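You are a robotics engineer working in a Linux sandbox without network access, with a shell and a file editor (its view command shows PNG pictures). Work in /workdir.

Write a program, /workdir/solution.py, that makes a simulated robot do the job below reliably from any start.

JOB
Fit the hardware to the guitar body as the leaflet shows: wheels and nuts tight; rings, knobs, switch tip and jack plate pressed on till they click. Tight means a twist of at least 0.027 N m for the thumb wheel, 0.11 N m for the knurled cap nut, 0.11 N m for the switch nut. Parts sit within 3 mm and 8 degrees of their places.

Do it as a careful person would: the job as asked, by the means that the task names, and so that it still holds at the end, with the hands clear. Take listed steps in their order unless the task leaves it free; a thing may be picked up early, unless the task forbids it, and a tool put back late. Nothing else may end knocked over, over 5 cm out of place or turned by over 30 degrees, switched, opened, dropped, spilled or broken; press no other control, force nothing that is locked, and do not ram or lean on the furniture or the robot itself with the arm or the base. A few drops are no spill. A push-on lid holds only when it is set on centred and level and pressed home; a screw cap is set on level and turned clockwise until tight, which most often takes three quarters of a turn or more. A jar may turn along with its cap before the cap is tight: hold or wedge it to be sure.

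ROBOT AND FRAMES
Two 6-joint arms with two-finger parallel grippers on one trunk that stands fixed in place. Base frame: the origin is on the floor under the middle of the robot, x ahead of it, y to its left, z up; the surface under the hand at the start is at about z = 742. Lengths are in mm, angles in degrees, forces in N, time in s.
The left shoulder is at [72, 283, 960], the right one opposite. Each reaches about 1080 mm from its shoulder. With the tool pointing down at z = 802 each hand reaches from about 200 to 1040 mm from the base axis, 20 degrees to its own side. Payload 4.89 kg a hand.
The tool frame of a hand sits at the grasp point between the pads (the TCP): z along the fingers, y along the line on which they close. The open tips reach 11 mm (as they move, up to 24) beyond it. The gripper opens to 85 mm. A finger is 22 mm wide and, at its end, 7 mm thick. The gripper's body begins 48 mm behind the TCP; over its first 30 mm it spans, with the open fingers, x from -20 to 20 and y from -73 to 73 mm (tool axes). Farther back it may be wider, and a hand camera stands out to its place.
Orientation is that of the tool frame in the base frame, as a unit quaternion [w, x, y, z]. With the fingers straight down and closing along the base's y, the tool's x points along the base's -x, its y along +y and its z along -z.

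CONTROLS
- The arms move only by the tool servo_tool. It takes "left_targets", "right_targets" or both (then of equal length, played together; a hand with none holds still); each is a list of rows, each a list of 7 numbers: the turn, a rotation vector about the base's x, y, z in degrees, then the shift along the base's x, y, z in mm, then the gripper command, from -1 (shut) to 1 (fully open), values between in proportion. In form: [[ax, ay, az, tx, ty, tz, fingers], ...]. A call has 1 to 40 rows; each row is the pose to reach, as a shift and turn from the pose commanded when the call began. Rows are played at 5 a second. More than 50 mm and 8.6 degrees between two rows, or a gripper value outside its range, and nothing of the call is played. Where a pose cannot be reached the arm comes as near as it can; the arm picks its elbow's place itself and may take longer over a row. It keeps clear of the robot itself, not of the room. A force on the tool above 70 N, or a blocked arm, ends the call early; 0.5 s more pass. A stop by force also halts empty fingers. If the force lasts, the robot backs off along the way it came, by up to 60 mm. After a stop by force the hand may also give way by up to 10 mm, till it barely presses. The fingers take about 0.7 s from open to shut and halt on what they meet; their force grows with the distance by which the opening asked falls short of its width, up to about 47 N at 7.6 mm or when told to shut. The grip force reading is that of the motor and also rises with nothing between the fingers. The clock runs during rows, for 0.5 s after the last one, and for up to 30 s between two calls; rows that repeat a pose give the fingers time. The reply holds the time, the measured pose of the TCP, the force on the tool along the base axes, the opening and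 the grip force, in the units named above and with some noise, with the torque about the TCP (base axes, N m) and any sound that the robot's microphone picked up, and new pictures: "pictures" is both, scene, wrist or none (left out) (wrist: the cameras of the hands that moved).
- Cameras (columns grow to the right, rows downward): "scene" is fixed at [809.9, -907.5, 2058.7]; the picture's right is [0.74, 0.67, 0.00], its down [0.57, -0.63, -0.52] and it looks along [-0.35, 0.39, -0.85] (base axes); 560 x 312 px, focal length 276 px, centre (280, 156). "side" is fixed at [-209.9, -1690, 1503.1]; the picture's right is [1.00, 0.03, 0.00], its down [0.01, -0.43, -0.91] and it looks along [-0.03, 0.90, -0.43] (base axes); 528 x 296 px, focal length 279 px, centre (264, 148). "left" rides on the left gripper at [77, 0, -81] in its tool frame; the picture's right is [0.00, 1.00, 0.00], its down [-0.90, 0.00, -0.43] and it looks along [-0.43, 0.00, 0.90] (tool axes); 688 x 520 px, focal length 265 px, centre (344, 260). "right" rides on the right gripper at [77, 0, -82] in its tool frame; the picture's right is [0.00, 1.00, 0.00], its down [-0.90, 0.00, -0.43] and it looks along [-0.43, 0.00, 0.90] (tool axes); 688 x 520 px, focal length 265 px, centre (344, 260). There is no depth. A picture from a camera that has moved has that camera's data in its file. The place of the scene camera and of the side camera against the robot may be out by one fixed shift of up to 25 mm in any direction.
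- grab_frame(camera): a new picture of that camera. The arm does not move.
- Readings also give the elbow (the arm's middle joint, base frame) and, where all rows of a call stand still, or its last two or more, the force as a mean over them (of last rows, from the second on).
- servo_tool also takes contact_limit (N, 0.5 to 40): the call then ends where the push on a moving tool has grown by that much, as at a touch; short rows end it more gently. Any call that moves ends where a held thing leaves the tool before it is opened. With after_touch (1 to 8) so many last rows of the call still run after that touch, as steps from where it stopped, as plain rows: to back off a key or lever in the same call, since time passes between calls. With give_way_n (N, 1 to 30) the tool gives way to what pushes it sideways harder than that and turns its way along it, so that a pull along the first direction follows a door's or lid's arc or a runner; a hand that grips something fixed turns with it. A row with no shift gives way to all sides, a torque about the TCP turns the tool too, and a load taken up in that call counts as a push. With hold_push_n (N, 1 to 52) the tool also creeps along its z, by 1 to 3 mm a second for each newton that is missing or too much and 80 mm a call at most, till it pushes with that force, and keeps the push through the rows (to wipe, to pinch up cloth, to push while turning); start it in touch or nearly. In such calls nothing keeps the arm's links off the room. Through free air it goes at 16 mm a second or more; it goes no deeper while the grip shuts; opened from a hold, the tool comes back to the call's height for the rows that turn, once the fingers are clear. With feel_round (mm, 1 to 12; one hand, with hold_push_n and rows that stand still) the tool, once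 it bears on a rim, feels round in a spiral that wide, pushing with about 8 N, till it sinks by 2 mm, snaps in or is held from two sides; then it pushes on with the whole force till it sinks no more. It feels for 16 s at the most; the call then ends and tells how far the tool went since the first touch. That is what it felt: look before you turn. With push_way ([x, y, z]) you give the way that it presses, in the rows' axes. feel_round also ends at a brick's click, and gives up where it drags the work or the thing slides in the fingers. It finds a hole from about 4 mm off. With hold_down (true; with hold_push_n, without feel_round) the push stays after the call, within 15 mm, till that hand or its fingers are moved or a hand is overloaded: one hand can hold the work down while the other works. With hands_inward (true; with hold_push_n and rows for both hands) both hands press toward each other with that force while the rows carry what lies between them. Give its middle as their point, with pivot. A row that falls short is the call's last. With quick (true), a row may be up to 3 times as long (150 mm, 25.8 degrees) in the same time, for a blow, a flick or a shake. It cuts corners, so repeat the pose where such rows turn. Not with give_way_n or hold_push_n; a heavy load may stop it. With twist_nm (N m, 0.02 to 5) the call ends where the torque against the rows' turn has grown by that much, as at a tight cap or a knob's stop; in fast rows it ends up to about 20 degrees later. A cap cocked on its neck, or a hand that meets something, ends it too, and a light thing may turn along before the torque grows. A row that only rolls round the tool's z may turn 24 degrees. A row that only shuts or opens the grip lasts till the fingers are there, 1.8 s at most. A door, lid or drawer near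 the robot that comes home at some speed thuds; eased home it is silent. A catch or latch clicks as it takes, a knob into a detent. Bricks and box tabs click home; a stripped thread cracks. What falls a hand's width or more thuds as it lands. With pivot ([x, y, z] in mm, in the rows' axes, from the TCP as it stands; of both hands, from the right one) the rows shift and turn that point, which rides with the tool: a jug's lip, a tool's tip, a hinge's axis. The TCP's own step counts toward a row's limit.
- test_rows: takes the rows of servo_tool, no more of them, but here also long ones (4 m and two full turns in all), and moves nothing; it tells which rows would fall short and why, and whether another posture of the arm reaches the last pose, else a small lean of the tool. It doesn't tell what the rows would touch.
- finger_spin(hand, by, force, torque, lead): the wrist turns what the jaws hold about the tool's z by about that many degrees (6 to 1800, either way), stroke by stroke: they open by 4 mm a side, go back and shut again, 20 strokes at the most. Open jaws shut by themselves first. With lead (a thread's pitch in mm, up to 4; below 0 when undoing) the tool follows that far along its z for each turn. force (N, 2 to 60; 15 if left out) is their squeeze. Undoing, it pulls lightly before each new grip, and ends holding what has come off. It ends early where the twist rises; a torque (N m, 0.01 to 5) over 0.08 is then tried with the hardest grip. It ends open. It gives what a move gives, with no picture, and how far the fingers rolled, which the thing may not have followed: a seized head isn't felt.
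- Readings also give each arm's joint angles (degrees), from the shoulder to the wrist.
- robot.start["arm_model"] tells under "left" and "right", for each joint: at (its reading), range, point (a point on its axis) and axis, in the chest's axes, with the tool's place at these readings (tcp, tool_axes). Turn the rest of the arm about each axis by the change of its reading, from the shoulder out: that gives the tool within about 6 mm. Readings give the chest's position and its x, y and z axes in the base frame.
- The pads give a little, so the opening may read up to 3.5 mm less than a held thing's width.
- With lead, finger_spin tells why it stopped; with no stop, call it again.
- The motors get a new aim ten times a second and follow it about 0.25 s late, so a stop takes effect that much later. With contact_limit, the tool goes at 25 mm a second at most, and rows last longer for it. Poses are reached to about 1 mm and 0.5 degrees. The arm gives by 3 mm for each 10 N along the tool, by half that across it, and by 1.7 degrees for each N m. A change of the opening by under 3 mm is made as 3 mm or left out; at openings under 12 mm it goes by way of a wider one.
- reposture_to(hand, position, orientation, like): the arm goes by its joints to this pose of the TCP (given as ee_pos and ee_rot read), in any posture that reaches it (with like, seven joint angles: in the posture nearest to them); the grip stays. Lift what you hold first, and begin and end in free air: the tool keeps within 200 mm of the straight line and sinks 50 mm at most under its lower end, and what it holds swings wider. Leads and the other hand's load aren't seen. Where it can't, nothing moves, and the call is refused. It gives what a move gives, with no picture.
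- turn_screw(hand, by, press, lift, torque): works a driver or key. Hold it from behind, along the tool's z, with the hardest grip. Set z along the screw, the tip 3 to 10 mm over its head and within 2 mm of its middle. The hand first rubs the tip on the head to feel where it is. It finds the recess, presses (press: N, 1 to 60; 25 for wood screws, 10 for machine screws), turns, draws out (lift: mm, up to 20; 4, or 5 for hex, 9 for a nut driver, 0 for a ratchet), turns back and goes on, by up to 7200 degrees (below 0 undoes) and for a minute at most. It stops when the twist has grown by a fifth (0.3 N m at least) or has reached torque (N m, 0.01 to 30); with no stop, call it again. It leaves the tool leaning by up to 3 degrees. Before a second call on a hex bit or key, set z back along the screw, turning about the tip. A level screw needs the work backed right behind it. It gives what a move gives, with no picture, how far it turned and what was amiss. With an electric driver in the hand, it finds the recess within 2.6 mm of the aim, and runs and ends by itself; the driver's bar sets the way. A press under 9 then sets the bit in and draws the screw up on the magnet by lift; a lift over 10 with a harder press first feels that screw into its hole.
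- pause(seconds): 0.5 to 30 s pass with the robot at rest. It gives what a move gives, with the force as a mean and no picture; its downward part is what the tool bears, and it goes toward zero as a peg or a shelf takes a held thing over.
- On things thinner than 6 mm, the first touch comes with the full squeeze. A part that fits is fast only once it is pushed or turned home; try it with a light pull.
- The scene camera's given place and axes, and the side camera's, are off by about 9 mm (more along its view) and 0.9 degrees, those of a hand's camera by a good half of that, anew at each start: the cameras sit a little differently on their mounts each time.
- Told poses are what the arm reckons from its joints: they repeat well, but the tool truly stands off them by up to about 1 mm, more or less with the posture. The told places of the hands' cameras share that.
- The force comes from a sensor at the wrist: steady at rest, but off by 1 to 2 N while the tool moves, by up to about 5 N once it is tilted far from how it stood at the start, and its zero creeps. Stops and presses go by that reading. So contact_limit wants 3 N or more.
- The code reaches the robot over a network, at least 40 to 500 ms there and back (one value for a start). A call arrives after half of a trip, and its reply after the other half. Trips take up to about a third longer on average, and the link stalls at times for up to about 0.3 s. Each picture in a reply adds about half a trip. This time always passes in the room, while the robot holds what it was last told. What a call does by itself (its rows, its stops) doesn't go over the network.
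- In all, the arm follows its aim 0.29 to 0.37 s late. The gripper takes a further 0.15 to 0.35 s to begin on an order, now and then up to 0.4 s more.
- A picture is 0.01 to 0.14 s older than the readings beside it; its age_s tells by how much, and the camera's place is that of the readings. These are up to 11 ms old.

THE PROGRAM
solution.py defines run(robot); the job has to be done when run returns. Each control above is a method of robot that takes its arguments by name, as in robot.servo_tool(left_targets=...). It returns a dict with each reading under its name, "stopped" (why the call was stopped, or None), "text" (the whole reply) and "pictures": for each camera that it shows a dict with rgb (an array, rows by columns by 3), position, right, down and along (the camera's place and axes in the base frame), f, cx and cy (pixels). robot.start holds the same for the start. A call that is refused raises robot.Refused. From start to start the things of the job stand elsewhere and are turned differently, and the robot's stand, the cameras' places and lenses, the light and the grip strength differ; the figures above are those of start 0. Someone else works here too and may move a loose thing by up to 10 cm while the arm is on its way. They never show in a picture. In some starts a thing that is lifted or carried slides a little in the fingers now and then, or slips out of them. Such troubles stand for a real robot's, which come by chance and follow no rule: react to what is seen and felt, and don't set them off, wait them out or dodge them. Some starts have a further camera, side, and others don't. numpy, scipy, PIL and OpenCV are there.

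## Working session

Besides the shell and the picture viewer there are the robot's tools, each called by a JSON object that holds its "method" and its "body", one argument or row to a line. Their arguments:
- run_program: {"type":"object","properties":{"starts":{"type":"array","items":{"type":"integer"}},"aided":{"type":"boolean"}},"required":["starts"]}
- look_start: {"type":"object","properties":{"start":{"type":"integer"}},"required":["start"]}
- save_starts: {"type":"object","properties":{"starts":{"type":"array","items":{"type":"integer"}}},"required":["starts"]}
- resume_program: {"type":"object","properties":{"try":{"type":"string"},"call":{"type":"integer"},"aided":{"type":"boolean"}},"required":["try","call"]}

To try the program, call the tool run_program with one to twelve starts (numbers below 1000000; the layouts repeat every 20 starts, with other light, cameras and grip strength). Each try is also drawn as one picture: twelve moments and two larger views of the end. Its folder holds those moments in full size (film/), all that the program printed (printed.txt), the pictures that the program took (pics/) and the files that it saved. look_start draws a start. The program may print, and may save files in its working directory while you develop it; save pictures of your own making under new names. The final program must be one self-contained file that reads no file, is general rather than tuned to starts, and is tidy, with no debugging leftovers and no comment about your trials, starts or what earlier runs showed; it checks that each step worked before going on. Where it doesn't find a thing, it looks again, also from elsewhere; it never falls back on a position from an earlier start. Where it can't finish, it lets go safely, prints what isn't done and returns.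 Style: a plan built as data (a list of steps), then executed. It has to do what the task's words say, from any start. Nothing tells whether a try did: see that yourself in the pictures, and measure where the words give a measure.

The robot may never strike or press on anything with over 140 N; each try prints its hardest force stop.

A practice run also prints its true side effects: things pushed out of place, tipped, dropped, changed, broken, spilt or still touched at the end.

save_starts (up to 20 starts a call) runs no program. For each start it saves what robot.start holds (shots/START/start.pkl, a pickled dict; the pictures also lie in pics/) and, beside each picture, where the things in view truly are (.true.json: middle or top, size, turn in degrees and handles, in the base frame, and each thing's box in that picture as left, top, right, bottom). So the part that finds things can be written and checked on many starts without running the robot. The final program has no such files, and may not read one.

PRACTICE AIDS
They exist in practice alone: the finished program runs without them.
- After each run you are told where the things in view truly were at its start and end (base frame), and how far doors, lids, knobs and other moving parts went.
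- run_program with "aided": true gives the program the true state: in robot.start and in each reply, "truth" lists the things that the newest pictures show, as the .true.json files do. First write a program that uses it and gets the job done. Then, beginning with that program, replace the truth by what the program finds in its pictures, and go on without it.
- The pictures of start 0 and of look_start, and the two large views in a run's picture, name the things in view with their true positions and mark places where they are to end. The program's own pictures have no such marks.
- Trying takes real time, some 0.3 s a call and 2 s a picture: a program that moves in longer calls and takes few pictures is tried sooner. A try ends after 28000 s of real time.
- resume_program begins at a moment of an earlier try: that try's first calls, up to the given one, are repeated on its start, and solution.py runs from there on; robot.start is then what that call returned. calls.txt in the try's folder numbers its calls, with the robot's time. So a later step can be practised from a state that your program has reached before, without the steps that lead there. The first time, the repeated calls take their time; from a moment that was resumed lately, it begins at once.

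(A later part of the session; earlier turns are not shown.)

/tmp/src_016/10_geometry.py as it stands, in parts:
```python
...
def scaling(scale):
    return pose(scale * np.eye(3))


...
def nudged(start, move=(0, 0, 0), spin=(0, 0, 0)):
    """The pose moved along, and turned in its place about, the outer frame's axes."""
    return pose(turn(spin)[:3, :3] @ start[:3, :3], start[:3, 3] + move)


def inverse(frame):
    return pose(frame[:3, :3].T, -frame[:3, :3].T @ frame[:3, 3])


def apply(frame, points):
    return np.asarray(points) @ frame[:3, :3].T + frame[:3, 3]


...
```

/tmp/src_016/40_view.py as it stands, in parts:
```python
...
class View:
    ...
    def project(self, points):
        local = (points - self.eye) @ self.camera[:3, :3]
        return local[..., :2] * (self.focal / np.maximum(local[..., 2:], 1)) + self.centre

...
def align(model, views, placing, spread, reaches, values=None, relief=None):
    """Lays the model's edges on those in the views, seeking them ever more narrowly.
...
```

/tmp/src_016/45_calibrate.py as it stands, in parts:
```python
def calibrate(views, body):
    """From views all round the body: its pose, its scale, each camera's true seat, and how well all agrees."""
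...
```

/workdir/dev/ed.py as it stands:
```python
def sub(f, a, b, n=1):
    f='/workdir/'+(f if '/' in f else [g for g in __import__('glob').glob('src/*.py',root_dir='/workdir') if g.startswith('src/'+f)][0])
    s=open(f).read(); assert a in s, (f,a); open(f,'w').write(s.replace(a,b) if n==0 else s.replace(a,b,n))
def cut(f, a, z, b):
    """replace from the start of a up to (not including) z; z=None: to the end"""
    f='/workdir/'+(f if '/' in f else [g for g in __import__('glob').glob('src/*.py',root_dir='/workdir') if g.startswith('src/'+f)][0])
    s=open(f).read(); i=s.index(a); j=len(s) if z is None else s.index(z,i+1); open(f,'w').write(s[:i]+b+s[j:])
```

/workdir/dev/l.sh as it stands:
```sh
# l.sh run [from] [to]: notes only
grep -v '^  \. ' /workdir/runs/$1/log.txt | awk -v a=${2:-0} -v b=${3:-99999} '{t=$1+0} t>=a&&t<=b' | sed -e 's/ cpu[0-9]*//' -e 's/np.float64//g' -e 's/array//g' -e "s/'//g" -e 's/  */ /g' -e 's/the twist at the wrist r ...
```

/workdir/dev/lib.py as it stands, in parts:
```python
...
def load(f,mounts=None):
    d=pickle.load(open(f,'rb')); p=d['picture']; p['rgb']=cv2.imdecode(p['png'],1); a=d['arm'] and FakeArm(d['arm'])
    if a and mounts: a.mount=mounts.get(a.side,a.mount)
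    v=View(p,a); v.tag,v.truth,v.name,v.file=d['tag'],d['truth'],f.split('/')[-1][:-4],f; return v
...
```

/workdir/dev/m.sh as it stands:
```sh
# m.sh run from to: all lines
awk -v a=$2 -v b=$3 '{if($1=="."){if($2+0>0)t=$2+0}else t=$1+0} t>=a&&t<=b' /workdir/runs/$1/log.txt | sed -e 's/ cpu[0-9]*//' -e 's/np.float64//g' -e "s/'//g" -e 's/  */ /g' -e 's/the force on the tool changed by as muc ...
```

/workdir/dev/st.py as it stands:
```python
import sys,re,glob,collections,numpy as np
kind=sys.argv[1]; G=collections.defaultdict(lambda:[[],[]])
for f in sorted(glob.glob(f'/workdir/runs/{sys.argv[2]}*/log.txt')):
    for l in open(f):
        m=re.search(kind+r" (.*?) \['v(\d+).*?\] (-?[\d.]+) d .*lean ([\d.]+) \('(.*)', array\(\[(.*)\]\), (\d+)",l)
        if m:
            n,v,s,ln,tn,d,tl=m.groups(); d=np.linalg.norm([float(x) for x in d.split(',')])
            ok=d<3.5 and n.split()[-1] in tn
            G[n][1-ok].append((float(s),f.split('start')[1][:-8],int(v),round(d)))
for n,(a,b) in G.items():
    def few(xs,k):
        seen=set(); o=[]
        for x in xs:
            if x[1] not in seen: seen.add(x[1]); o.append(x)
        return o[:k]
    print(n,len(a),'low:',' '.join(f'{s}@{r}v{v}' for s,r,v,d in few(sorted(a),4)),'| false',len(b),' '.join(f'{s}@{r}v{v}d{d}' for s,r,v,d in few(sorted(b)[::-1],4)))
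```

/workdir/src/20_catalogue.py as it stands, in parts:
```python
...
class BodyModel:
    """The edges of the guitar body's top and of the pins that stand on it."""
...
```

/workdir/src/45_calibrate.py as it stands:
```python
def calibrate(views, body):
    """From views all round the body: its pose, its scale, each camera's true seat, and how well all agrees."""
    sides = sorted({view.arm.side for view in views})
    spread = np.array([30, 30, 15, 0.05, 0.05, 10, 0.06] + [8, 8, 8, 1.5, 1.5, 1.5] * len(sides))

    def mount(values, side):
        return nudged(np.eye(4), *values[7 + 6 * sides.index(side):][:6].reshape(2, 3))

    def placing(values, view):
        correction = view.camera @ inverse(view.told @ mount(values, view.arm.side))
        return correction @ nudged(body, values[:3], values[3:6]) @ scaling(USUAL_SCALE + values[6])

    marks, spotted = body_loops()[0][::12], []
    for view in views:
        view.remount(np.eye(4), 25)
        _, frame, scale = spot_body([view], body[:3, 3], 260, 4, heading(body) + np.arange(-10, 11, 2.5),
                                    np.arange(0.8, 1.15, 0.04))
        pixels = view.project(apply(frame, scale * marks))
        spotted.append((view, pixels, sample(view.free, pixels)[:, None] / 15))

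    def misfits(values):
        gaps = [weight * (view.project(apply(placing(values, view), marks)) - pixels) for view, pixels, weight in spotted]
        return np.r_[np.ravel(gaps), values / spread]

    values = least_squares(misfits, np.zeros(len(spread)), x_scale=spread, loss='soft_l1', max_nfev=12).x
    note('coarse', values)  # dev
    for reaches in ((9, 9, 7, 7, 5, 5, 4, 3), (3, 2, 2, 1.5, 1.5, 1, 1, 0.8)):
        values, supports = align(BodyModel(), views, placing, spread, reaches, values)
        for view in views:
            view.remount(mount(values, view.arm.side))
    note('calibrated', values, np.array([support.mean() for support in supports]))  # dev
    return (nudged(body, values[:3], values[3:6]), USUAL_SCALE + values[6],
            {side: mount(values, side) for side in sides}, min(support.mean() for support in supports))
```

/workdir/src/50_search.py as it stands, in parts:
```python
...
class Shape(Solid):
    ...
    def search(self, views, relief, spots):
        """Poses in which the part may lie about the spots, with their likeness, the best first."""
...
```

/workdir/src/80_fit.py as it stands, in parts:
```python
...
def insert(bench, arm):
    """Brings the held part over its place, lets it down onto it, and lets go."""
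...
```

```bash
cd /workdir && sh dev/m.sh 018_start506 1666 1776 230; echo; sh dev/m.sh 018_start514 1912 1995 230; echo;  sh dev/m.sh 018_start514 2000 2145 230; grep -v '^  \. ' runs/018_start514/log.txt | grep -A8 "took switch washer" | cut -c1-170
```

```text
 . 1666.4 r [669.4 -147.4 857.9] [0.4 -0.3 102. ] F [-0.1 -1.1 -0.5] M [0.15 -0.03 0.03] w 17.5 53.3 
 . v128 call 469
1666s body [-0.22 0.25 0.13 0.04 -0.02 -0.07] 0.671
1666s hold switch nut [v128] 0.81 d [-0.06 0.28 -0.14] lean 0.7 [-0.27 0.14 -0.33] 0.3 (switch washer, array([-0.4, -0.4, -30.6]), 0)
 . 1668.8 r [669. -147.3 852.7] [-0.1 0.1 102. ] F [0. -0.4 0.4] M [0.06 -0.01 0.03] w 17.5 53.3 
1669s over [0.06 0.54 -0.03]
 . 1672.3 r [669.4 -147.2 835.3] [0. 0.1 102. ] F [0. -0.8 1.1] M [0.14 0.04 0.05] w 17.5 53.9 stopped in row 14 (right hand): TOUCH
1672s down 7.033 22.2 8.2 0.6
 . 1674.3 r [669.4 -147.2 835.2] [0. -0.1 102.1] F [-0.2 -0.1 0. ] M [0.02 -0.04 0.02] w 24.3 0.1 
 . 1676.1 r [669.1 -147.2 860.5] [0. -0.1 102.1] F [0.3 -0.4 -0.4] M [0.05 0.02 0.01] w 24.3 0.1 
 . 1677.8 r [669.4 -148.5 859.6] [-0.1 -0.1 95.9] F [-0.5 -1. -0.4] M [0.14 -0.08 0.02] w 24.3 0.1 
 . v129 call 475
1678s body [-0.07 0.09 -0.11 0. -0.01 -0.09] 0.703
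 . 1680.0 r [669.4 -148.4 859.6] [-0.1 -0.1 96. ] F [-0.3 -0.9 -0.5] M [0.13 -0.06 0.01] w 24.3 0.1 
 . 1683.2 r [669.6 -147. 834.9] [-0.1 -0.1 96. ] F [0. 0.2 0.1] M [-0.01 -0.01 0.03] w 24.3 0.1 
 . 1725.2 r [669.5 -147.8 833. ] [0.3 -0.3 35.7] F [0.5 -0.2 -0.1] M [0.03 0.05 0.01] w 27.7 0.1 fingers rolled: 600.0 strokes: 5
1725s spin 600.0 False 7.033 [0.33 0. -4.74] None 
 . 1728.1 r [669.8 -147.8 833.9] [0.5 -0.1 96. ] F [-0.1 -0.6 -0.7] M [0.09 -0.03 0.01] w 27.7 0.0 
 . 1773.4 r [669.3 -147.4 836.9] [0.7 0.6 46.2] F [0.2 0. -0.1] M [0.07 -0.03 0.04] w 5.7 52.8 fingers rolled: 590.0 strokes: 4 stopped: the grip shut on nothing
1773s spin 590.0 False 5.366 [-0.1 0.16 -8.64] the grip shut on nothing 
1773s TROUBLE the switch nut did not come tight
1773s STEP switch nut
 . 1775.3 r [668.6 -147.8 884.1] [0. 0.1 57.3] F [-0.2 -0.4 -0.5] M [0.05 -0.04 0.01] w 85.1 0.0 
 . v130 call 482

 . 1912.5 r [657.5 -108.6 845.6] [0.3 0. 15.3] F [0.5 -0.4 0.5] M [0.04 0.09 0.01] w 18.4 42.6 
1912s over [-0.12 -0.63 0.27]
 . 1916.0 r [656.9 -107.8 829.1] [-0.1 0. 15.2] F [0.2 0. 1.3] M [0. 0.04 -0.01] w 18.4 42.6 stopped in row 14 (right hand): TOUCH
1916s down 8.288 22.2 8.2 0.6
 . 1917.8 r [656.9 -107.8 829.1] [-0.1 0. 15.2] F [0. -0.2 0.4] M [0.02 0.03 0. ] w 25.2 0.1 
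 . 1919.4 r [657. -108. 854.4] [-0.1 0. 15.2] F [0. -0.1 -0.4] M [-0.01 0.02 0. ] w 25.2 0.0 
 . 1922.7 r [657.2 -108.5 853.9] [0.1 0. 86.5] F [0.4 -0.1 0.1] M [0. 0.08 -0.01] w 25.2 0.0 
 . v172 call 618
1923s body [0.22 0.55 0.13 0.01 0.01 -0.09] 0.64
 . 1924.5 r [657. -108.4 853.8] [0.1 0. 86.4] F [0.6 -0.1 0.3] M [0. 0.1 -0.01] w 25.2 0.0 
 . 1927.5 r [658. -106.9 828.8] [0.1 0. 86.4] F [0.1 0. 0.7] M [-0.02 0.05 0. ] w 24.8 0.2 
 . 1967.7 r [656.9 -108.1 826.4] [0.9 0.6 26.3] F [-0.4 -0.3 0.6] M [0.02 -0.03 -0.01] w 28.1 0.1 fingers rolled: 600.0 strokes: 5
1968s spin 600.0 False 8.288 [0.89 0.35 -5.71] None 
 . 1970.3 r [656.9 -107.1 827.6] [0.5 0. 86.2] F [0.1 -0.1 0.4] M [-0.01 0.03 0. ] w 28.1 0.0 
 . 1992.4 r [656.6 -106.6 833.1] [0.4 -0.1 46.2] F [-0.1 -0.5 0. ] M [0.06 -0.07 -0.01] w 3.6 39.9 fingers rolled: 220.0 strokes: 2 stopped: the grip shut on nothing
1992s spin 220.0 False 6.622 [-0.61 0.75 -12.4 ] the grip shut on nothing 
1992s TROUBLE the switch nut did not come tight
1992s STEP switch nut
 . 1994.1 r [657.1 -107.7 877.1] [-0.2 0.1 60.9] F [0.2 -0.4 0.2] M [0.03 0.04 -0.01] w 85.3 0.0 
 . v173 call 625

 . 2003.0 r [657. -107.3 853.1] [0.3 0.3 86.2] F [0. -0.4 0.4] M [0.04 0.02 0.01] w 85.3 0.1 
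 . v175 call 629
2003s body [-2.06 -1.31 0.14 0.03 0. -0.13] 0.609
 . 2005.7 r [657. -107.2 853.2] [0.3 0.3 86.2] F [0.1 -0.3 0.2] M [0.02 0.04 0.02] w 26.3 0.1 
 . 2008.7 r [655.7 -108.5 829. ] [0.3 0.3 86.2] F [-0.2 -0.5 1. ] M [0.04 -0.02 0.01] w 26.3 0.1 
 . 2071.4 r [654.4 -108.6 833.2] [0.1 0.2 25.1] F [0.2 -0.6 0.1] M [0.06 0.05 0. ] w 13.0 0.1 fingers rolled: 600.0 strokes: 9
2071s spin 600.0 False 8.265 [0.27 0.66 -12.41] None 
 . 2072.9 r [654.5 -108.5 830.6] [0.1 0.2 25.1] F [-0.1 -0.4 1. ] M [0.02 0.02 -0.01] w 13.0 0.0 stopped in row 4 (right hand): TOUCH
 . 2138.5 r [652.6 -108. 833.3] [0.1 0.3 -35.2] F [0.4 -0.7 -0.1] M [0.1 0.08 -0.02] w 13.0 0.0 fingers rolled: 600.0 strokes: 9
2138s spin 600.0 False 6.598 [-0.2 2.5 -12.5] None 
 . 2140.0 r [653.8 -108.4 830.6] [0.1 0.5 -35.2] F [-0.4 -0.5 0.9] M [0.07 0.01 0.01] w 13.0 0.0 stopped in row 4 (right hand): TOUCH
1861s cpu105 took switch washer 32.8 32.691 0.049 True [-0.09 -0.29  0.39] bite 4.562 lean 0 off 0
1868s cpu105 body [-1.09  0.36 -0.12  0.05  0.    0.05] 0.436
1868s cpu105 body [-4.93  1.63 -0.01  0.05  0.04 -0.01] 0.319
1868s cpu105 hold switch washer ['v166'] 0.54 d [ 0.06  0.02 -0.16] lean 0.6 [-0.05  0.16 -0.35] 0.1 ('switch washer', array([0.6, 0.5, 0.4]), 0)
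1871s cpu105 over [-0.32  0.19 -0.63]
1874s cpu105 down 2.942 22.2 0 3.527
1886s cpu105 body [ 0.15  0.05 -0.09  0.06 -0.03  0.03] 0.528
1886s cpu105 inspect switch washer ['v167', 'v168'] 0.63 d [-0.68 -0.44 -0.14] lean 0.0 ('switch washer', array([ 0.4,  0.3, -0.6]), 0)
1886s cpu105 misfit switch washer True 0.808 0.857 0.136
```

```bash
cd /workdir/dev && cat v.py w.py
```

```text
# v.py run idx... : overlay of the fits that used these views (tiles); with 'f' prefix the full picture
import lib; from lib import *
def fits(run):
    f=open(f'/workdir/runs/{run}/fits.pkl','rb'); out=[]
    while True:
        try: out.append(pickle.load(f))
        except EOFError: return out
if __name__=='__main__':
  ims=[]; full=[]
  for a in sys.argv[1:]:
    if '_' in a: run=a; FS=fits(run); continue
    n=f"v{int(a.strip('fn')):03d}"; v=load(f'/workdir/runs/{run}/{n}.pkl')
    if a[0]=='f': full.append(label(v.rgb[:420],n)); continue
    for kind,i,s,score,before,after,names,*_ in FS:
        if n in names: ims.append(label(tile(v,after,Shape(PLAN[i].kind,s),230,2.2 if Shape(PLAN[i].kind,s).radius<20 else 1.4,a[0]!='n'),f'{n} {kind} {score:.2f}'))
  sheet(full,2) if full else sheet(ims,5)
# w.py RUN:time:name ... : crops round the true place of a thing in the first views after that time
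from lib import *
def times(run):
    T={};t=0
    for l in open(f'/workdir/runs/{run}/log.txt'):
        w=l.split()
        if w[0]=='.' and w[1][0]=='v': T[w[1]]=t
        elif w[0]=='.': t=float(w[1])
    return T
if __name__=='__main__':
  ims=[]
  for a in sys.argv[1:]:
    run,t,name=a.split(':'); run=glob.glob(f'/workdir/runs/*{run}')[-1].split('/')[-1]; T=times(run); got=[]
    for n in [n for n in T if T[n]>float(t)][:6]:
        v=load(f'/workdir/runs/{run}/{n}.pkl'); ts=sorted([x for x in v.truth if name in x['name'] and 'centre' in x],key=lambda x:length(np.array(x['centre'])-v.arm.tool[:3,3]))
        if ts: got.append((length(v.eye-ts[0]['centre']),n,v,ts[0]))
    for d,n,v,x in sorted(got,key=lambda g:g[0])[:2]:
        c=v.project(np.array(x['centre'])); k=230/(265*130/d)
        im=cv2.warpAffine(v.rgb,np.array([[-k,0,115+k*c[0]],[0,-k,115+k*c[1]]]),(230,230),flags=cv2.INTER_CUBIC)
        ims.append(label(im,f'{run[-3:]} {n} {name} tilt {x.get("tilt")}'))
  sheet(ims,6)
```

```bash
cd /workdir/dev && cat > t19.py <<'EOF'
import re,glob,sys,numpy as np,collections
D=collections.defaultdict(list)
for f in sorted(glob.glob(f'../runs/{sys.argv[1]}*/log.txt')):
    prev=None;name=''
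    for l in open(f):
        if ' STEP ' in l: name=l.split('STEP')[1].strip(); k=0
        if re.match(r'  \. \d',l):
            p=np.array(re.findall(r'\[([^\]]*)\]',l)[0].split(),float)
            m=re.search(r'rolled: ([\d.]+)',l)
            if m:
                k+=1; r=float(m.group(1)); D[name,'full' if r==600 else 'tight' if 'twist' in l else 'other', min(k,3) if r==600 else 0].append(p[2]-prev[2]+r/360*{'t':.8,'c':1.5,'s':1}[name[0]])
            prev=p
for k in sorted(D): print(k,len(D[k]),np.percentile(D[k],(0,10,50,90,100)).round(1))
EOF
python3 t19.py '01[58]'; python3 v.py 018_start506 n129 130 131 018_start514 173 174 018_start503 f5 f10
```

```text
('cap nut', 'full', 1) 46 [-0.3  0.1  0.7  1.1  1.7]
('cap nut', 'full', 2) 46 [0.  0.1 0.7 1.5 1.9]
('cap nut', 'full', 3) 51 [-0.3  0.   0.8  1.7  3. ]
('cap nut', 'tight', 0) 92 [-0.5 -0.   0.1  1.   1.7]
('switch nut', 'full', 1) 19 [-0.7 -0.3  0.6  1.   5.9]
('switch nut', 'full', 2) 17 [-0.4 -0.2  0.7  0.9  4.4]
('switch nut', 'full', 3) 25 [-0.7 -0.1  0.8  4.3  4.5]
('switch nut', 'other', 0) 5 [4.3 4.3 4.4 5.5 6.1]
('switch nut', 'tight', 0) 32 [-0.5 -0.1  0.1  0.2  0.3]
('thumb wheel', 'full', 1) 46 [-0.4 -0.2  0.5  1.2  1.7]
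('thumb wheel', 'full', 2) 8 [0.  0.1 0.5 1.  1. ]
('thumb wheel', 'tight', 0) 92 [-0.5 -0.1  0.1  0.5  0.9]Traceback (most recent call last):
  File "/workdir/dev/v.py", line 11, in <module>
    if '_' in a: run=a; FS=fits(run); continue
                           ~~~~^^^^^
  File "/workdir/dev/v.py", line 4, in fits
    f=open(f'/workdir/runs/{run}/fits.pkl','rb'); out=[]
FileNotFoundError: [Errno 2] No such file or directory: '/workdir/runs/018_start503/fits.pkl'
```

View /tmp/a.png

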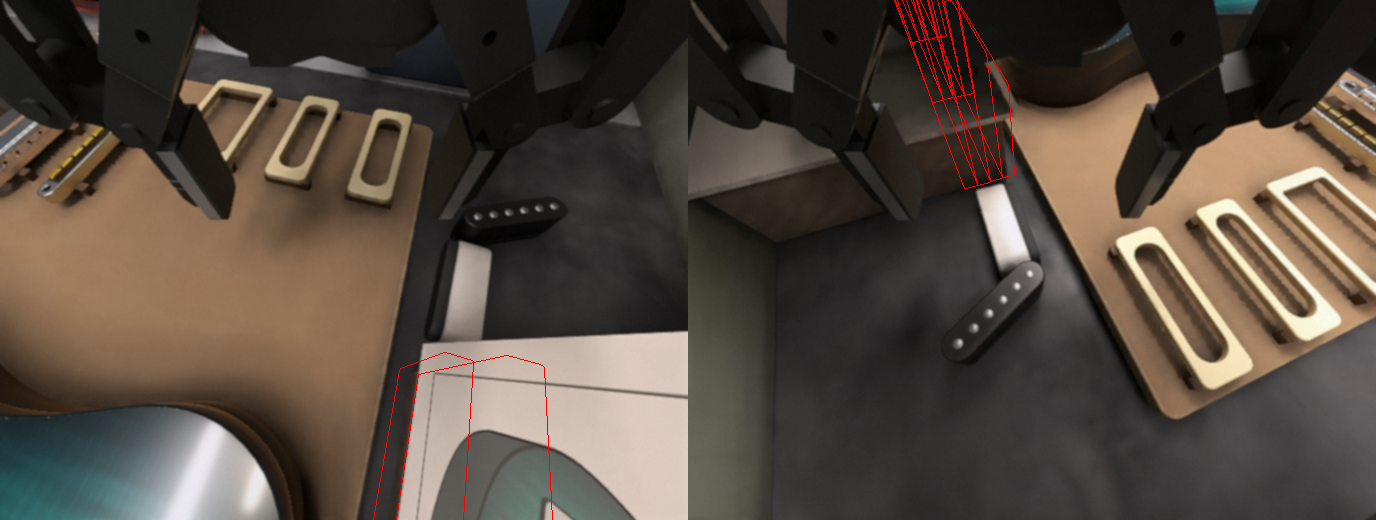

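```bash
cd /workdir && grep -h -B2 "shut on nothing$" runs/01[458]*/log.txt | grep "^  \." | sed -e 's/  */ /g' | cut -c1-170; grep -c "shut on nothing$" runs/01[458]*/log.txt | grep -v ":0"; cd dev; sed -i "s/    f=open(f'\/workdir\/runs\/{run}\/fits.pkl','rb'); out=\[\]/    if not glob.glob(f'\/workdir\/runs\/{run}\/fits.pkl'): return []\n&/" v.py; python3 v.py 018_start506 n130 130 n131 018_start514 173 n174; cp /tmp/a.png /tmp/b.png; python3 v.py 018_start503 f4 f9
```

```text
 . 827.5 r [695.2 39.2 832.1] [ 1.7 -0.6 -129.7] F [-0.1 0.1 -0.2] M [-0.01 0. -0.01] w 21.6 0.0 fingers rolled: 960.0 strokes: 6
 . 854.2 r [694.2 38.9 835.4] [ 0.8 -1. -32. ] F [-0.3 0. 0.3] M [0. 0. 0.] w 0.0 43.5 fingers rolled: 78.0 strokes: 2 stopped: the grip shut on nothing
 . 1728.1 r [ 669.8 -147.8 833.9] [ 0.5 -0.1 96. ] F [-0.1 -0.6 -0.7] M [ 0.09 -0.03 0.01] w 27.7 0.0 
 . 1773.4 r [ 669.3 -147.4 836.9] [ 0.7 0.6 46.2] F [ 0.2 0. -0.1] M [ 0.07 -0.03 0.04] w 5.7 52.8 fingers rolled: 590.0 strokes: 4 stopped: the grip shut on nothing
 . 1970.3 r [ 656.9 -107.1 827.6] [ 0.5 0. 86.2] F [ 0.1 -0.1 0.4] M [-0.01 0.03 0. ] w 28.1 0.0 
 . 1992.4 r [ 656.6 -106.6 833.1] [ 0.4 -0.1 46.2] F [-0.1 -0.5 0. ] M [ 0.06 -0.07 -0.01] w 3.6 39.9 fingers rolled: 220.0 strokes: 2 stopped: the grip shut on nothing
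runs/014_start2/log.txt:1
runs/018_start506/log.txt:1
runs/018_start514/log.txt:1
```

View /tmp/b.png

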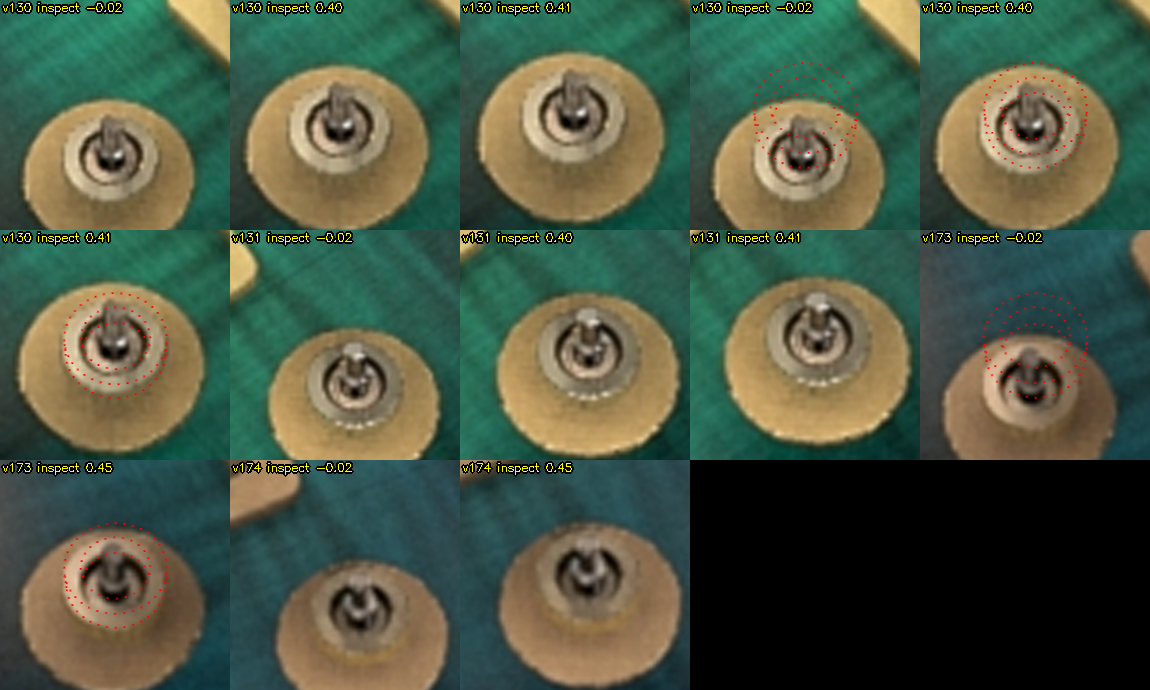

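View /tmp/a.png

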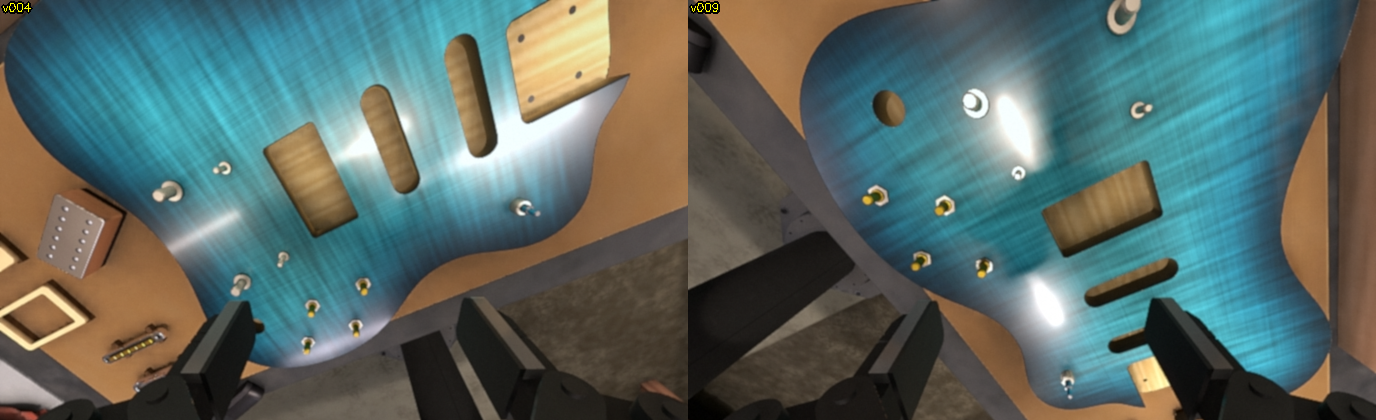

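```bash
cd /workdir/dev && grep -h calibrated ../runs/01[568]*/log.txt | sed 's/.*\] \[//; s/\]//' | awk '{m=9;s=0;for(i=1;i<=NF;i++){if($i<m)m=$i;s+=$i}; printf "%.2f/%.2f ",m,s/NF}'; echo; cat > t20.py <<'EOF'
from lib import *
run=sys.argv[1]; vs=[load(f'/workdir/runs/{run}/v{k:03d}.pkl') for k in range(3,17)]
st=pickle.load(open(vs[-1].file,'rb'))['state']
for v in vs: v.arm.mount=np.eye(4)
body,s,m,sup=calibrate(vs,st[0]); print(s,sup)
ims=[]
for v in vs:
    val,su=align(BodyModel(s),[v],lambda values,_: nudged(body,values[:3],values[3:]),(3,3,3,.5,.5,2),(4,3,2,1.5,1,.8))
    val2,su2=align(BodyModel(s),[v],lambda values,_: nudged(body,values[:3],values[3:]),(3,3,.01,.001,.001,.001),(4,3,2,1.5,1,.8))
    print(v.name,v.arm.side[0],val,su[0].mean().round(2),val2[:2],su2[0].mean().round(2),pickle.load(open(v.file,'rb'))['picture'].get('age_s'))
EOF
python3 t20.py 018_start503
```

```text
0.56/0.65 0.50/0.69 0.65/0.71 0.67/0.71 0.73/0.78 0.56/0.65 0.48/0.64 0.62/0.66 0.68/0.74 0.65/0.73 0.60/0.68 0.60/0.70 0.59/0.68 0.65/0.72 0.62/0.70 0.65/0.74 0.65/0.71 0.37/0.59 0.64/0.69 0.47/0.64 0.62/0.68 0.58/0.64 0.51/0.59 0.67/0.73 0.68/0.75 0.31/0.52 0.26/0.51 0.24/0.51 0.65/0.72 0.57/0.65 0.65/0.69 0.63/0.68 0.66/0.71 0.62/0.67 0.62/0.67 0.46/0.55 0.47/0.64 0.39/0.57 
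0.9266250159571878 0.31425209485278066
v003 r [ 0.18  0.15 -0.17 -0.03  0.05 -0.15] 0.66 [0.27 0.16] 0.64 0.027
v004 r [ 1.22  0.65  0.3   0.18 -0.19 -0.16] 0.68 [1.33 0.77] 0.64 0.041
v005 r [ 0.4   0.04  0.36 -0.17 -0.09 -0.16] 0.66 [0.55 0.04] 0.63 0.042
v006 r [-0.18  0.37  0.33 -0.05  0.01 -0.21] 0.62 [0.05 0.39] 0.59 0.032
v007 r [ 0.22  0.33 -0.06 -0.08 -0.05 -0.07] 0.63 [0.25 0.31] 0.62 0.03
v008 r [ 0.07  0.7   0.14  0.04  0.18 -0.16] 0.62 [0.23 0.8 ] 0.59 0.03
v009 r [ 0.8   1.05  0.18  0.28  0.03 -0.16] 0.65 [0.87 1.13] 0.58 0.031
v010 l [-0.09 -0.34 -0.47  0.24  0.03  0.12] 0.72 [-0.23 -0.29] 0.7 0.041
v011 l [-0.53 -0.35 -0.1  -0.05  0.1   0.08] 0.7 [-0.65 -0.4 ] 0.69 0.023
v012 l [-0.29 -0.29 -0.05  0.1   0.08  0.13] 0.68 [-0.4  -0.22] 0.66 0.047
v013 l [-0.32 -0.1   0.12  0.22  0.19  0.14] 0.62 [-0.43 -0.2 ] 0.6 0.034
v014 l [-0.24 -0.16  0.07 -0.03 -0.09 -0.03] 0.64 [-0.21 -0.19] 0.64 0.032
v015 l [ 0.02 -0.55  0.16  0.03  0.04  0.09] 0.67 [-0.06 -0.58] 0.67 0.041
v016 l [-0.25 -0.45  0.14 -0.02 -0.06  0.09] 0.71 [-0.29 -0.52] 0.7 0.042
```

```bash
cd /workdir/dev && sh l.sh 018_start506 1896 2700 150 | grep "examine" | awk '$7>0.38' | cut -c1-140; sh l.sh 018_start514 2330 5200 150 | grep "examine" | awk '$7>0.38' | cut -c1-140| head -5; python3 st.py inspect 018 | cut -c1-150; python3 v.py 018_start506 149 150 151 n149 n150
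```

```text
1896s examine switch nut [v149, v150, v151] 0.48 d [0. 0. 0.] lean 90.0 (thumb wheel, ([-133. , -13.5, 37.2]), 0)
1917s examine switch nut [] 0.00 d [0. 0. 0.] lean 0.0 (white pickup, ([-176.6, -27.2, 49.3]), 0)
1917s examine switch nut [] 0.00 d [0. 0. 0.] lean 90.0 (thumb wheel, ([-143. , 42.7, 50.4]), 0)
1917s examine switch nut [] 0.00 d [0. 0. 0.] lean 0.0 (thumb wheel, ([-127. , -30.6, 42.9]), 0)
1917s examine switch nut [] 0.00 d [0. 0. 0.] lean 90.0 (black pickup, ([-173.5, -10. , 43.4]), 0)
1982s examine switch nut [v160, v161, v162] 0.48 d [0. 0. 0.] lean 90.0 (knurled cap nut, ([-121.9, -80.9, 49.3]), 0)
2011s examine switch nut [] 0.00 d [0. 0. 0.] lean 0.0 (thumb wheel, ([-141.5, -29.2, 56.3]), 0)
2022s examine switch nut [v168] 0.00 d [0. 0. 0.] lean 0.0 (thumb wheel, ([-100.7, -7.2, 2.5]), 0)
2055s examine switch nut [v174, v175, v176] 0.50 d [0. 0. 0.] lean 90.0 (knurled cap nut, ([-120.9, -87.4, 53. ]), 0)
2106s examine switch nut [v182, v183, v184] 0.05 d [0. 0. 0.] lean 90.0 (knurled cap nut, ([-206.2, -112.8, 60.6]), 0)
2125s examine switch nut [v185, v186, v187] 0.12 d [0. 0. 0.] lean 45.3 (knurled cap nut, ([-255.4, -123.8, 61.3]), 0)
2125s examine switch nut [] 0.00 d [0. 0. 0.] lean 90.0 (thumb wheel, ([-118.8, -0.5, 37. ]), 0)
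2144s examine switch nut [v188, v189, v190] 0.18 d [0. 0. 0.] lean 90.0 (thumb wheel, ([-130.9, -19. , 39.5]), 0)
2178s examine switch nut [v196, v197, v198] 0.21 d [0. 0. 0.] lean 90.0 (knurled cap nut, ([-120.5, -91.3, 61.9]), 0)
2198s examine switch nut [v199, v200, v201] 0.20 d [0. 0. 0.] lean 90.0 (knurled cap nut, ([-120.8, -57.7, 45.7]), 0)
2260s examine switch nut [v207, v208, v209] 0.26 d [0. 0. 0.] lean 90.0 (knurled cap nut, ([-120.6, -82. , 56.3]), 0)
2280s examine switch nut [v210, v211, v212] 0.20 d [0. 0. 0.] lean 90.0 (knurled cap nut, ([-123.8, -32.6, 46.6]), 0)
2300s examine switch nut [v213, v214, v215] 0.20 d [0. 0. 0.] lean 90.0 (knurled cap nut, ([-120.5, -65.9, 46.8]), 0)
2345s examine switch nut [v221, v222, v223] 0.19 d [0. 0. 0.] lean 90.0 (black pickup, ([-106.5, 8.1, 12.1]), 0)
2364s examine switch nut [v224, v225, v226] 0.29 d [0. 0. 0.] lean 90.0 (black pickup, ([-107.5, -31.1, 30.7]), 0)
2385s examine switch nut [v227, v228, v229] 0.49 d [0. 0. 0.] lean 90.0 (knurled cap nut, ([-110.3, -1.5, 52.6]), 0)
2408s examine switch nut [] 0.00 d [0. 0. 0.] lean 0.0 (thumb wheel, ([-149.1, 3.8, 56.3]), 0)
2408s examine switch nut [] 0.00 d [0. 0. 0.] lean 0.0 (thumb wheel, ([-138.1, -15.6, 56.3]), 0)
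2408s examine switch nut [] 0.00 d [0. 0. 0.] lean 0.0 (thumb wheel, ([-144.8, 50.2, 56.3]), 0)
2472s examine switch nut [v239, v240, v241] 0.07 d [0. 0. 0.] lean 90.0 (knurled cap nut, ([-120.5, -103. , 54.9]), 0)
2491s examine switch nut [v242, v243, v244] 0.46 d [0. 0. 0.] lean 90.0 (knurled cap nut, ([-123. , -65.6, 15.9]), 0)
2541s examine switch nut [v250, v251, v252] 0.11 d [0. 0. 0.] lean 133.3 (knurled cap nut, ([-236.6, -129.4, 61.5]), 0)
2559s examine switch nut [v253, v254, v255] 0.05 d [0. 0. 0.] lean 127.4 (knurled cap nut, ([-204.8, -119.8, 58.2]), 0)
2621s examine switch nut [v261, v262, v263] 0.30 d [0. 0. 0.] lean 72.9 (knurled cap nut, ([-117.7, -98.8, 66.7]), 0)
2630s examine switch nut [v264] 0.03 d [0. 0. 0.] lean 90.0 (knurled cap nut, ([-119. , -16.5, 51.1]), 0)
2643s examine switch nut [v265, v266, v267] 0.47 d [0. 0. 0.] lean 90.0 (knurled cap nut, ([-107. , -25.7, 51.8]), 0)
2617s examine switch nut [v181, v182, v183] 0.30 d [0. 0. 0.] lean 90.0 (switch washer, ([14. , -2.2, -7.8]), 0)
2635s examine switch nut [v184, v185, v186] 0.20 d [0. 0. 0.] lean 90.0 (switch washer, ([37.3, 31.1, 35.4]), 0)
2654s examine switch nut [v187, v188, v189] 0.38 d [0. 0. 0.] lean 121.5 (narrow pickup ring, ([ 1.9, 9.9, -17. ]), 0)
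2708s examine switch nut [v195, v196, v197] 0.26 d [0. 0. 0.] lean 64.9 (switch washer, ([12.9, 55.1, 35.8]), 0)
2726s examine switch nut [v198, v199, v200] 0.38 d [0. 0. 0.] lean 109.0 (switch washer, ([-10.9, 55.8, 9.4]), 0)
jack plate 0 low:  | false 34 0.69@502v121d85 0.68@508v107d51 0.68@506v115d67 0.68@504v133d138
tailpiece 22 low: 0.53@516v41 0.56@515v44 0.6@508v41 0.61@504v41 | false 0 
thumb wheel 44 low: 0.49@514v67 0.5@510v50 0.5@516v50 0.51@502v64 | false 0 
bridge 34 low: 0.59@516v94 0.62@506v102 0.64@515v104 0.66@508v61 | false 0 
cap nut 45 low: 0.43@515v75 0.44@514v74 0.46@513v69 0.49@510v71 | false 0 
silver pickup 48 low: 0.4@508v94 0.46@515v104 0.47@516v78 0.5@512v80 | false 0 
black pickup 61 low: 0.46@515v115 0.48@516v106 0.55@506v113 0.56@510v124 | false 0 
white pickup 50 low: 0.43@515v109 0.43@516v100 0.45@504v125 0.45@513v118 | false 0 
wide ring 22 low: 0.59@513v113 0.59@514v137 0.6@502v108 0.6@506v102 | false 2 -0.08@504v106d14
narrow ring 44 low: 0.4@504v122 0.56@513v118 0.58@502v113 0.58@510v119 | false 0 
switch washer 31 low: 0.37@504v153 0.44@518v128 0.46@515v137 0.48@502v141 | false 0 
switch nut 6 low: 0.66@506v126 0.67@510v137 0.68@512v122 0.68@518v119 | false 47 0.69@513v136d91 0.67@514v169d92 0.66@516v119d90 0.66@515v128d90
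switch tip 5 low: 0.53@510v143 0.58@518v125 0.62@502v138 0.64@512v128 | false 13 0.62@508v132d60 0.58@516v125d63 0.55@515v134d64 0.55@513v142d64
cream knob 28 low: 0.58@518v135 0.62@510v148 0.65@515v139 0.66@504v155 | false 8 0.83@504v164d47 0.79@510v156d46 0.78@516v139d47 0.75@512v142d47
black knob 36 low: 0.59@515v150 0.62@504v169 0.65@508v152 0.65@513v163 | false 0 
```

View /tmp/a.png

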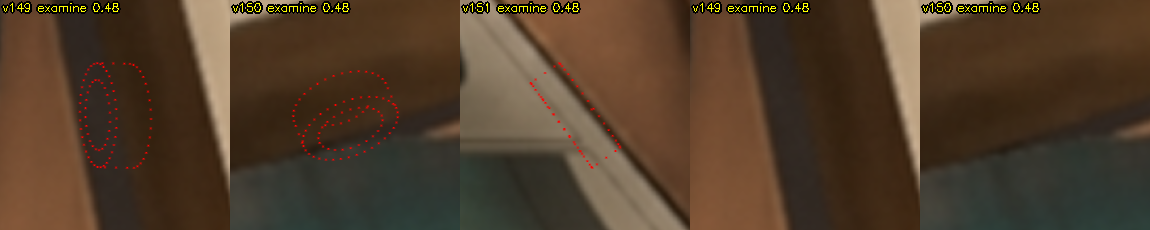

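```bash
cd /workdir/dev && for r in ../runs/018*; do echo -n "${r: -3}: "; awk '/ STEP /{n=$4" "$5} /heard: /{match($0,/heard: [a-z ,]*/); printf "%s=%s; ", substr(n,1,8), substr($0,RSTART+7,5)}' $r/log.txt; echo; done; python3 - <<'EOF'
import pickle,collections
from lib import *
C=pickle.load(open('cases.pkl','rb')); D=collections.defaultdict(collections.Counter)
for run,i,names,t,score,after in C: D[PLAN[i].kind.name][t['tilt']]+=1
for k in D:
    if 'pickup' not in k: print(k,dict(D[k]))
EOF
sh l.sh 018_start510 1130 1300 150; sh l.sh 018_start513 975 1040 150;  sh l.sh 018_start504 1420 1500 150
```

```text
502: wide rin=snap; narrow r=snap; narrow r=snap; jack pla=snap; switch t=snap; cream kn=snap; cream kn=snap; black kn=snap; black kn=snap; 
503: 
504: wide rin=snap; narrow r=snap; narrow r=snap; jack pla=snap; switch t=snap; cream kn=snap; cream kn=snap; black kn=snap; black kn=snap; 
506: wide rin=snap; narrow r=snap ; narrow r=snap; jack pla=snap; 
508: wide rin=snap ; narrow r=snap; narrow r=snap; jack pla=snap; switch t=snap; cream kn=snap; cream kn=snap; black kn=snap; black kn=snap; 
510: wide rin=snap; narrow r=snap; narrow r=snap; jack pla=snap; switch t=snap; cream kn=snap; cream kn=snap; black kn=snap; black kn=snap; 
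512: wide rin=snap; narrow r=snap; narrow r=snap; jack pla=snap; switch t=snap ; cream kn=snap; cream kn=snap; black kn=snap; black kn=snap; 
513: wide rin=snap; narrow r=snap; narrow r=snap; jack pla=snap; switch t=snap ; cream kn=snap; cream kn=snap; black kn=snap; black kn=snap; 
514: wide rin=snap; narrow r=snap; narrow r=snap; jack pla=snap; 
515: wide rin=snap; narrow r=snap; narrow r=snap; jack pla=snap; switch t=snap ; cream kn=snap; cream kn=snap; black kn=snap; black kn=snap; 
516: wide rin=snap; narrow r=snap; narrow r=snap; jack pla=snap; switch t=snap; cream kn=snap; cream kn=snap; black kn=snap; black kn=snap; 
518: wide rin=snap; narrow r=snap; narrow r=snap; jack pla=snap; switch t=snap; cream kn=snap; cream kn=snap; black kn=snap; black kn=snap; 
jack plate {0: 25, 54: 2, 43: 1}
switch washer {0: 12, 20: 1, 180: 2, 13: 2}
narrow ring {0: 10, 16: 1, 33: 1}
cap nut {0: 14, 90: 3}
cream knob {0: 8, 180: 1}
black knob {0: 5, 180: 3, 148: 1}
tailpiece {180: 3, 0: 4, 24: 2}
thumb wheel {0: 17}
bridge {0: 4, 90: 4}
switch nut {0: 2, 7: 1}
wide ring {0: 5, 31: 1}
switch tip {0: 2}
1136s spin 16.0 True 10.8 [ -0.7 0.09 -10.07] TW 
1145s body [-0.23 0.29 -0.03 0. -0.03 0.09] 0.694
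1145s inspect cap nut [v081, v082] 0.50 d [ 0.03 0.12 -0.23] lean 0.0 (knurled cap nut, ([-0.9, -0.2, 0.7]), 0)
1145s misfit cap nut True 0.127 0.716 0.141
1145s STEP silver pickup
1158s inspect silver pickup [v083, v084] 0.62 d [ 0.85 -0.09 -0.62] lean 0.0 (wide silver pickup, ([-0.7, -0.3, 0.6]), 0)
1166s took silver pickup 35.9 35.946 1.056 True [-0.44 -0.2 -0.05] bite 7.095 lean 0 off 0
1174s body [-0.48 0.35 0.25 -0.1 0. -0.03] 0.63
1174s hold silver pickup [v085] 0.70 d [0.19 0. 0.4 ] lean 0.1 [-0.21 -0.4 0.11] 0.8 (wide silver pickup, ([-0.8, -0.1, -0.1]), 0)
1176s over [0.57 0.22 0.03]
1180s down -15.534 0 -16 -17
1192s body [-0. -0.11 -0.01 -0. 0.07 0.02] 0.706
1192s inspect silver pickup [v086, v087] 0.53 d [-0.25 0.29 -0.18] lean 0.0 (wide silver pickup, ([ 0.3, 0.2, -0.4]), 0)
1192s misfit silver pickup True 0.381 0.761 0.507
1192s STEP black pickup
1200s inspect black pickup [v088, v089] 0.78 d [ 0.77 0.06 -0.34] lean 0.0 (black pickup, ([-0.8, 0.6, -0.4]), 0)
1207s took black pickup 16.8 17.027 0.396 True [-0.46 0.26 0.14] bite 7.095 lean 0 off 0
1218s body [ 0.03 -0.03 -0.17 -0.02 0. -0.01] 0.683
1218s hold black pickup [v090] 0.67 d [ 0.23 0.01 -1.47] lean 0.7 [-0.38 1.47 0.71] 1.2 (black pickup, ([-1.1, -0.3, 1.3]), 0)
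1220s over [-0.05 -0.61 0.23]
1224s down -15.004 0 -16 -17
1234s body [0.25 0.06 0.25 0. 0.05 0.03] 0.711
1234s inspect black pickup [v091, v092] 0.63 d [-0.5 -0.12 0.27] lean 0.0 (black pickup, ([-0.2, -0.7, -0.9]), 0)
1234s misfit black pickup True 0.52 1.216 0.661
1234s STEP white pickup
1246s inspect white pickup [v093, v094] 0.66 d [ 0.37 -0.68 -0.88] lean 90.0 (white pickup, ([-0.2, 0. , 1.1]), 90)
1252s TROUBLE the hand met something on its way down to the white pickup
1254s STEP white pickup
1264s inspect white pickup [v095, v096] 0.62 d [ 0.02 -0.08 0.66] lean 90.0 (white pickup, ([-0.3, 0. , 0.4]), 90)
1274s took white pickup 25.7 24.595 116.363 False [-0.55 -0.06 0.23] bite 8.389 lean 15 off 0
981s inspect silver pickup [v075, v076] 0.59 d [ 0.83 0.64 -0.94] lean 0.0 (wide silver pickup, ([ 0.1, -1.9, 0.8]), 0)
988s took silver pickup 37.4 37.824 1.418 True [-0.45 0.55 0.08] bite 7.465 lean 0 off 0
995s body [ 0.32 0.24 0.18 -0.02 -0.01 0.01] 0.594
995s hold silver pickup [v077] 0.64 d [-0.86 -0.05 0.31] lean 0.2 [ 0.81 -0.31 0.22] 1.2 (wide silver pickup, ([-0.2, -0.8, 0.4]), 0)
997s over [ 0.45 -0.43 0.36]
999s down -0.772 0 -16 -17
1001s pushed -10.014
1001s TROUBLE the silver pickup did not go onto its place
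1016s STEP silver pickup
1024s inspect silver pickup [v078, v079] 0.57 d [-0.9 0.29 -1. ] lean 0.0 (wide silver pickup, ([ 0.3, -1.2, 0.2]), 0)
1031s took silver pickup 37.4 37.824 0.109 True [-0.35 0.08 0.58] bite 7.465 lean 0 off 0
1038s body [-0.08 -0.17 0.01 -0.02 -0.01 0.03] 0.595
1038s hold silver pickup [v080] 0.65 d [ 0.06 0. -0.29] lean 0.3 [-0.11 0.29 0.25] 0.3 (wide silver pickup, ([-0.6, -0.4, 1. ]), 0)
1040s over [-0.3 0.38 -0.55]
1421s body [ 0.01 0.22 0.09 -0.01 0. 0.02] 0.684
1421s inspect white pickup [v104, v105] 0.69 d [ 0.14 -0.07 -0.33] lean 0.0 (white pickup, ([ 0.5, -0.2, 0.2]), 0)
1421s misfit white pickup True 0.157 0.644 0.099
1421s STEP wide ring
1430s inspect wide ring [v106, v107] -0.08 d [-1.46 0.92 -0.71] lean 0.0 (wide pickup ring, ([-7.8, 11.2, -1.5]), 9)
1430s TROUBLE the wide ring is not where it was
1430s STEP wide ring
1439s inspect wide ring [v108, v109] -0.09 d [-1.61 1.54 -1.49] lean 0.0 (wide pickup ring, ([-7.7, 10.6, -0.8]), 9)
1455s leads [((0.78), wide ring, ([ -5., 376., 6.])), ((0.51), wide ring, ([ -6., 367., 7.])), ((0.48), wide ring, ([ -2., 376., 10.])), ((0.34), wide
1476s examine wide ring [v113, v114, v115] 0.73 d [0. 0. 0.] lean 8.8 (wide pickup ring, ([0.6, 0.3, 0.6]), 9)
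1476s others [((0.73), wide ring, 9), ((0.28), wide ring, 0), ((0.27), wide ring, 11), ((0.23), wide ring, 9)]
1486s inspect wide ring [v116, v117] 0.77 d [ 0.11 0.43 -0.28] lean 8.9 (wide pickup ring, ([ 0.5, -0.1, 0.9]), 9)
1494s took wide ring 49.2 48.908 6.088 True [ 0.03 -0.24 0.14] bite 3.269 lean 9 off 0
```

```bash
cd /workdir && cp -r src /tmp/src_018 && python3 - <<'EOF'
import sys; sys.path.insert(0,'dev')
from ed import *
cut('45','    sides = sorted','    marks, spotted','''    sides = sorted({view.arm.side for view in views})
    mount_spread, arm_spread = [8, 8, 8, 1.5, 1.5, 1.5], [0.3, 0.3, 0.05, 0.03, 0.03, 0.1]
    spread = np.array([30, 30, 15, 0.03, 0.03, 10, 0.06] + (mount_spread + arm_spread) * len(sides))

    def errors(values, side):
        return values[7:].reshape(-1, 4, 3)[sides.index(side)]

    def mount(values, side):
        return nudged(np.eye(4), *errors(values, side)[:2])

    def placing(values, view):
        correction = view.camera @ inverse(view.told @ mount(values, view.arm.side))
        reckoned = nudged(body, *values[:6].reshape(2, 3) + errors(values, view.arm.side)[2:])
        return correction @ reckoned @ scaling(USUAL_SCALE + values[6])

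''')
sub('45',"min(support.mean() for support in supports))","np.median([support.mean() for support in supports]))")
sub('45',"""        gaps = [weight * (view.project(apply(placing(values, view), marks)) - pixels) for view, pixels, weight in spotted]
""","""        gaps = [weight * (view.project(apply(placing(values, view), marks)) - pixels)
                for view, pixels, weight in spotted]
""")
EOF
cd dev; cat > t20.py <<'EOF'
import lib; from lib import *
N={}
def note(k,*a): N[k]=a
lib.note=note
for run in sys.argv[1:]:
    n=[l for l in open(f'/workdir/runs/{run}/log.txt') if 'calibrated' in l][0].split('] [')[1].count('.')
    st=pickle.load(open(f'/workdir/runs/{run}/v{2+n:03d}.pkl','rb'))['state']; old=pickle.load(open(f'/workdir/runs/{run}/v{3+n:03d}.pkl','rb'))['state']
    vs=[load(f'/workdir/runs/{run}/v{k:03d}.pkl') for k in range(3,3+n)]
    body,s,m,sup=calibrate(vs,st[0]); v,su=N['calibrated']
    print(run[-3:],f'{s:.4f} {old[2]:.4f} dz {body[2,3]-old[0][2,3]:.2f} min {su.min():.2f} mean {su.mean():.2f}',*[(m[k]-old[4][k])[:3,3] for k in old[4]],v[13:19])
EOF
python3 t20.py 018_start{503,514,506,515,513,502} & python3 t20.py 016_start{307,311,309} 018_start{504,516} ; wait
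```

```text
307 0.9943 0.9942 dz 0.00 min 0.65 mean 0.71 [-0. -0. -0.] [ 0.    0.    0.    0.02 -0.06 -0.  ]
311 0.9505 0.9501 dz 0.04 min 0.66 mean 0.73 [-0.19 -0.12 -0.15] [-0.03 -0.09 -0.04] [-0.53  0.28 -0.07  0.    0.06 -0.01]
309 0.9444 0.9443 dz -0.04 min 0.68 mean 0.74 [-0.2  -0.12  0.21] [-0.43 -0.01  0.13] [ 0.01 -0.81  0.02 -0.    0.03 -0.01]
504 0.9782 0.9782 dz 0.01 min 0.65 mean 0.73 [-0.    0.03 -0.01] [-0.03 -0.06  0.01] [ 0.01  0.1  -0.01  0.05  0.04 -0.05]
516 0.9721 0.9720 dz -0.04 min 0.50 mean 0.64 [ 0.15 -0.14  0.23] [-0.05  0.06 -0.18] [ 0.03 -0.07 -0.23  0.02  0.02 -0.04]
503 0.9262 0.9600 dz -10.22 min 0.60 mean 0.65 [-0.54 -0.61  0.03 -0.03  0.05 -0.02]
514 0.9917 0.9917 dz 0.03 min 0.63 mean 0.69 [ 0.05 -0.02 -0.  ] [-0.09  0.05 -0.08] [ 0.26  0.13  0.    0.04 -0.01 -0.01]
506 0.9566 0.9562 dz 0.03 min 0.60 mean 0.69 [ 0.16 -0.14  0.06] [-0.07  0.02 -0.16] [ 0.39  0.06 -0.05 -0.02 -0.01 -0.01]
515 0.9743 0.9749 dz -0.02 min 0.50 mean 0.59 [-0.16  0.12  0.06] [ 0.09 -0.05  0.14] [-0.32  0.2   0.03 -0.    0.1   0.04]
513 0.9955 0.9954 dz 0.04 min 0.63 mean 0.71 [ 0.02  0.01 -0.08] [ 0.14  0.12 -0.11] [0.3  0.26 0.05 0.05 0.03 0.05]
502 0.9270 0.9269 dz 0.01 min 0.69 mean 0.75 [ 0.01 -0.08  0.07] [ 0.05  0.08 -0.12] [ 0.07  0.01 -0.1   0.06 -0.01  0.04]
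```

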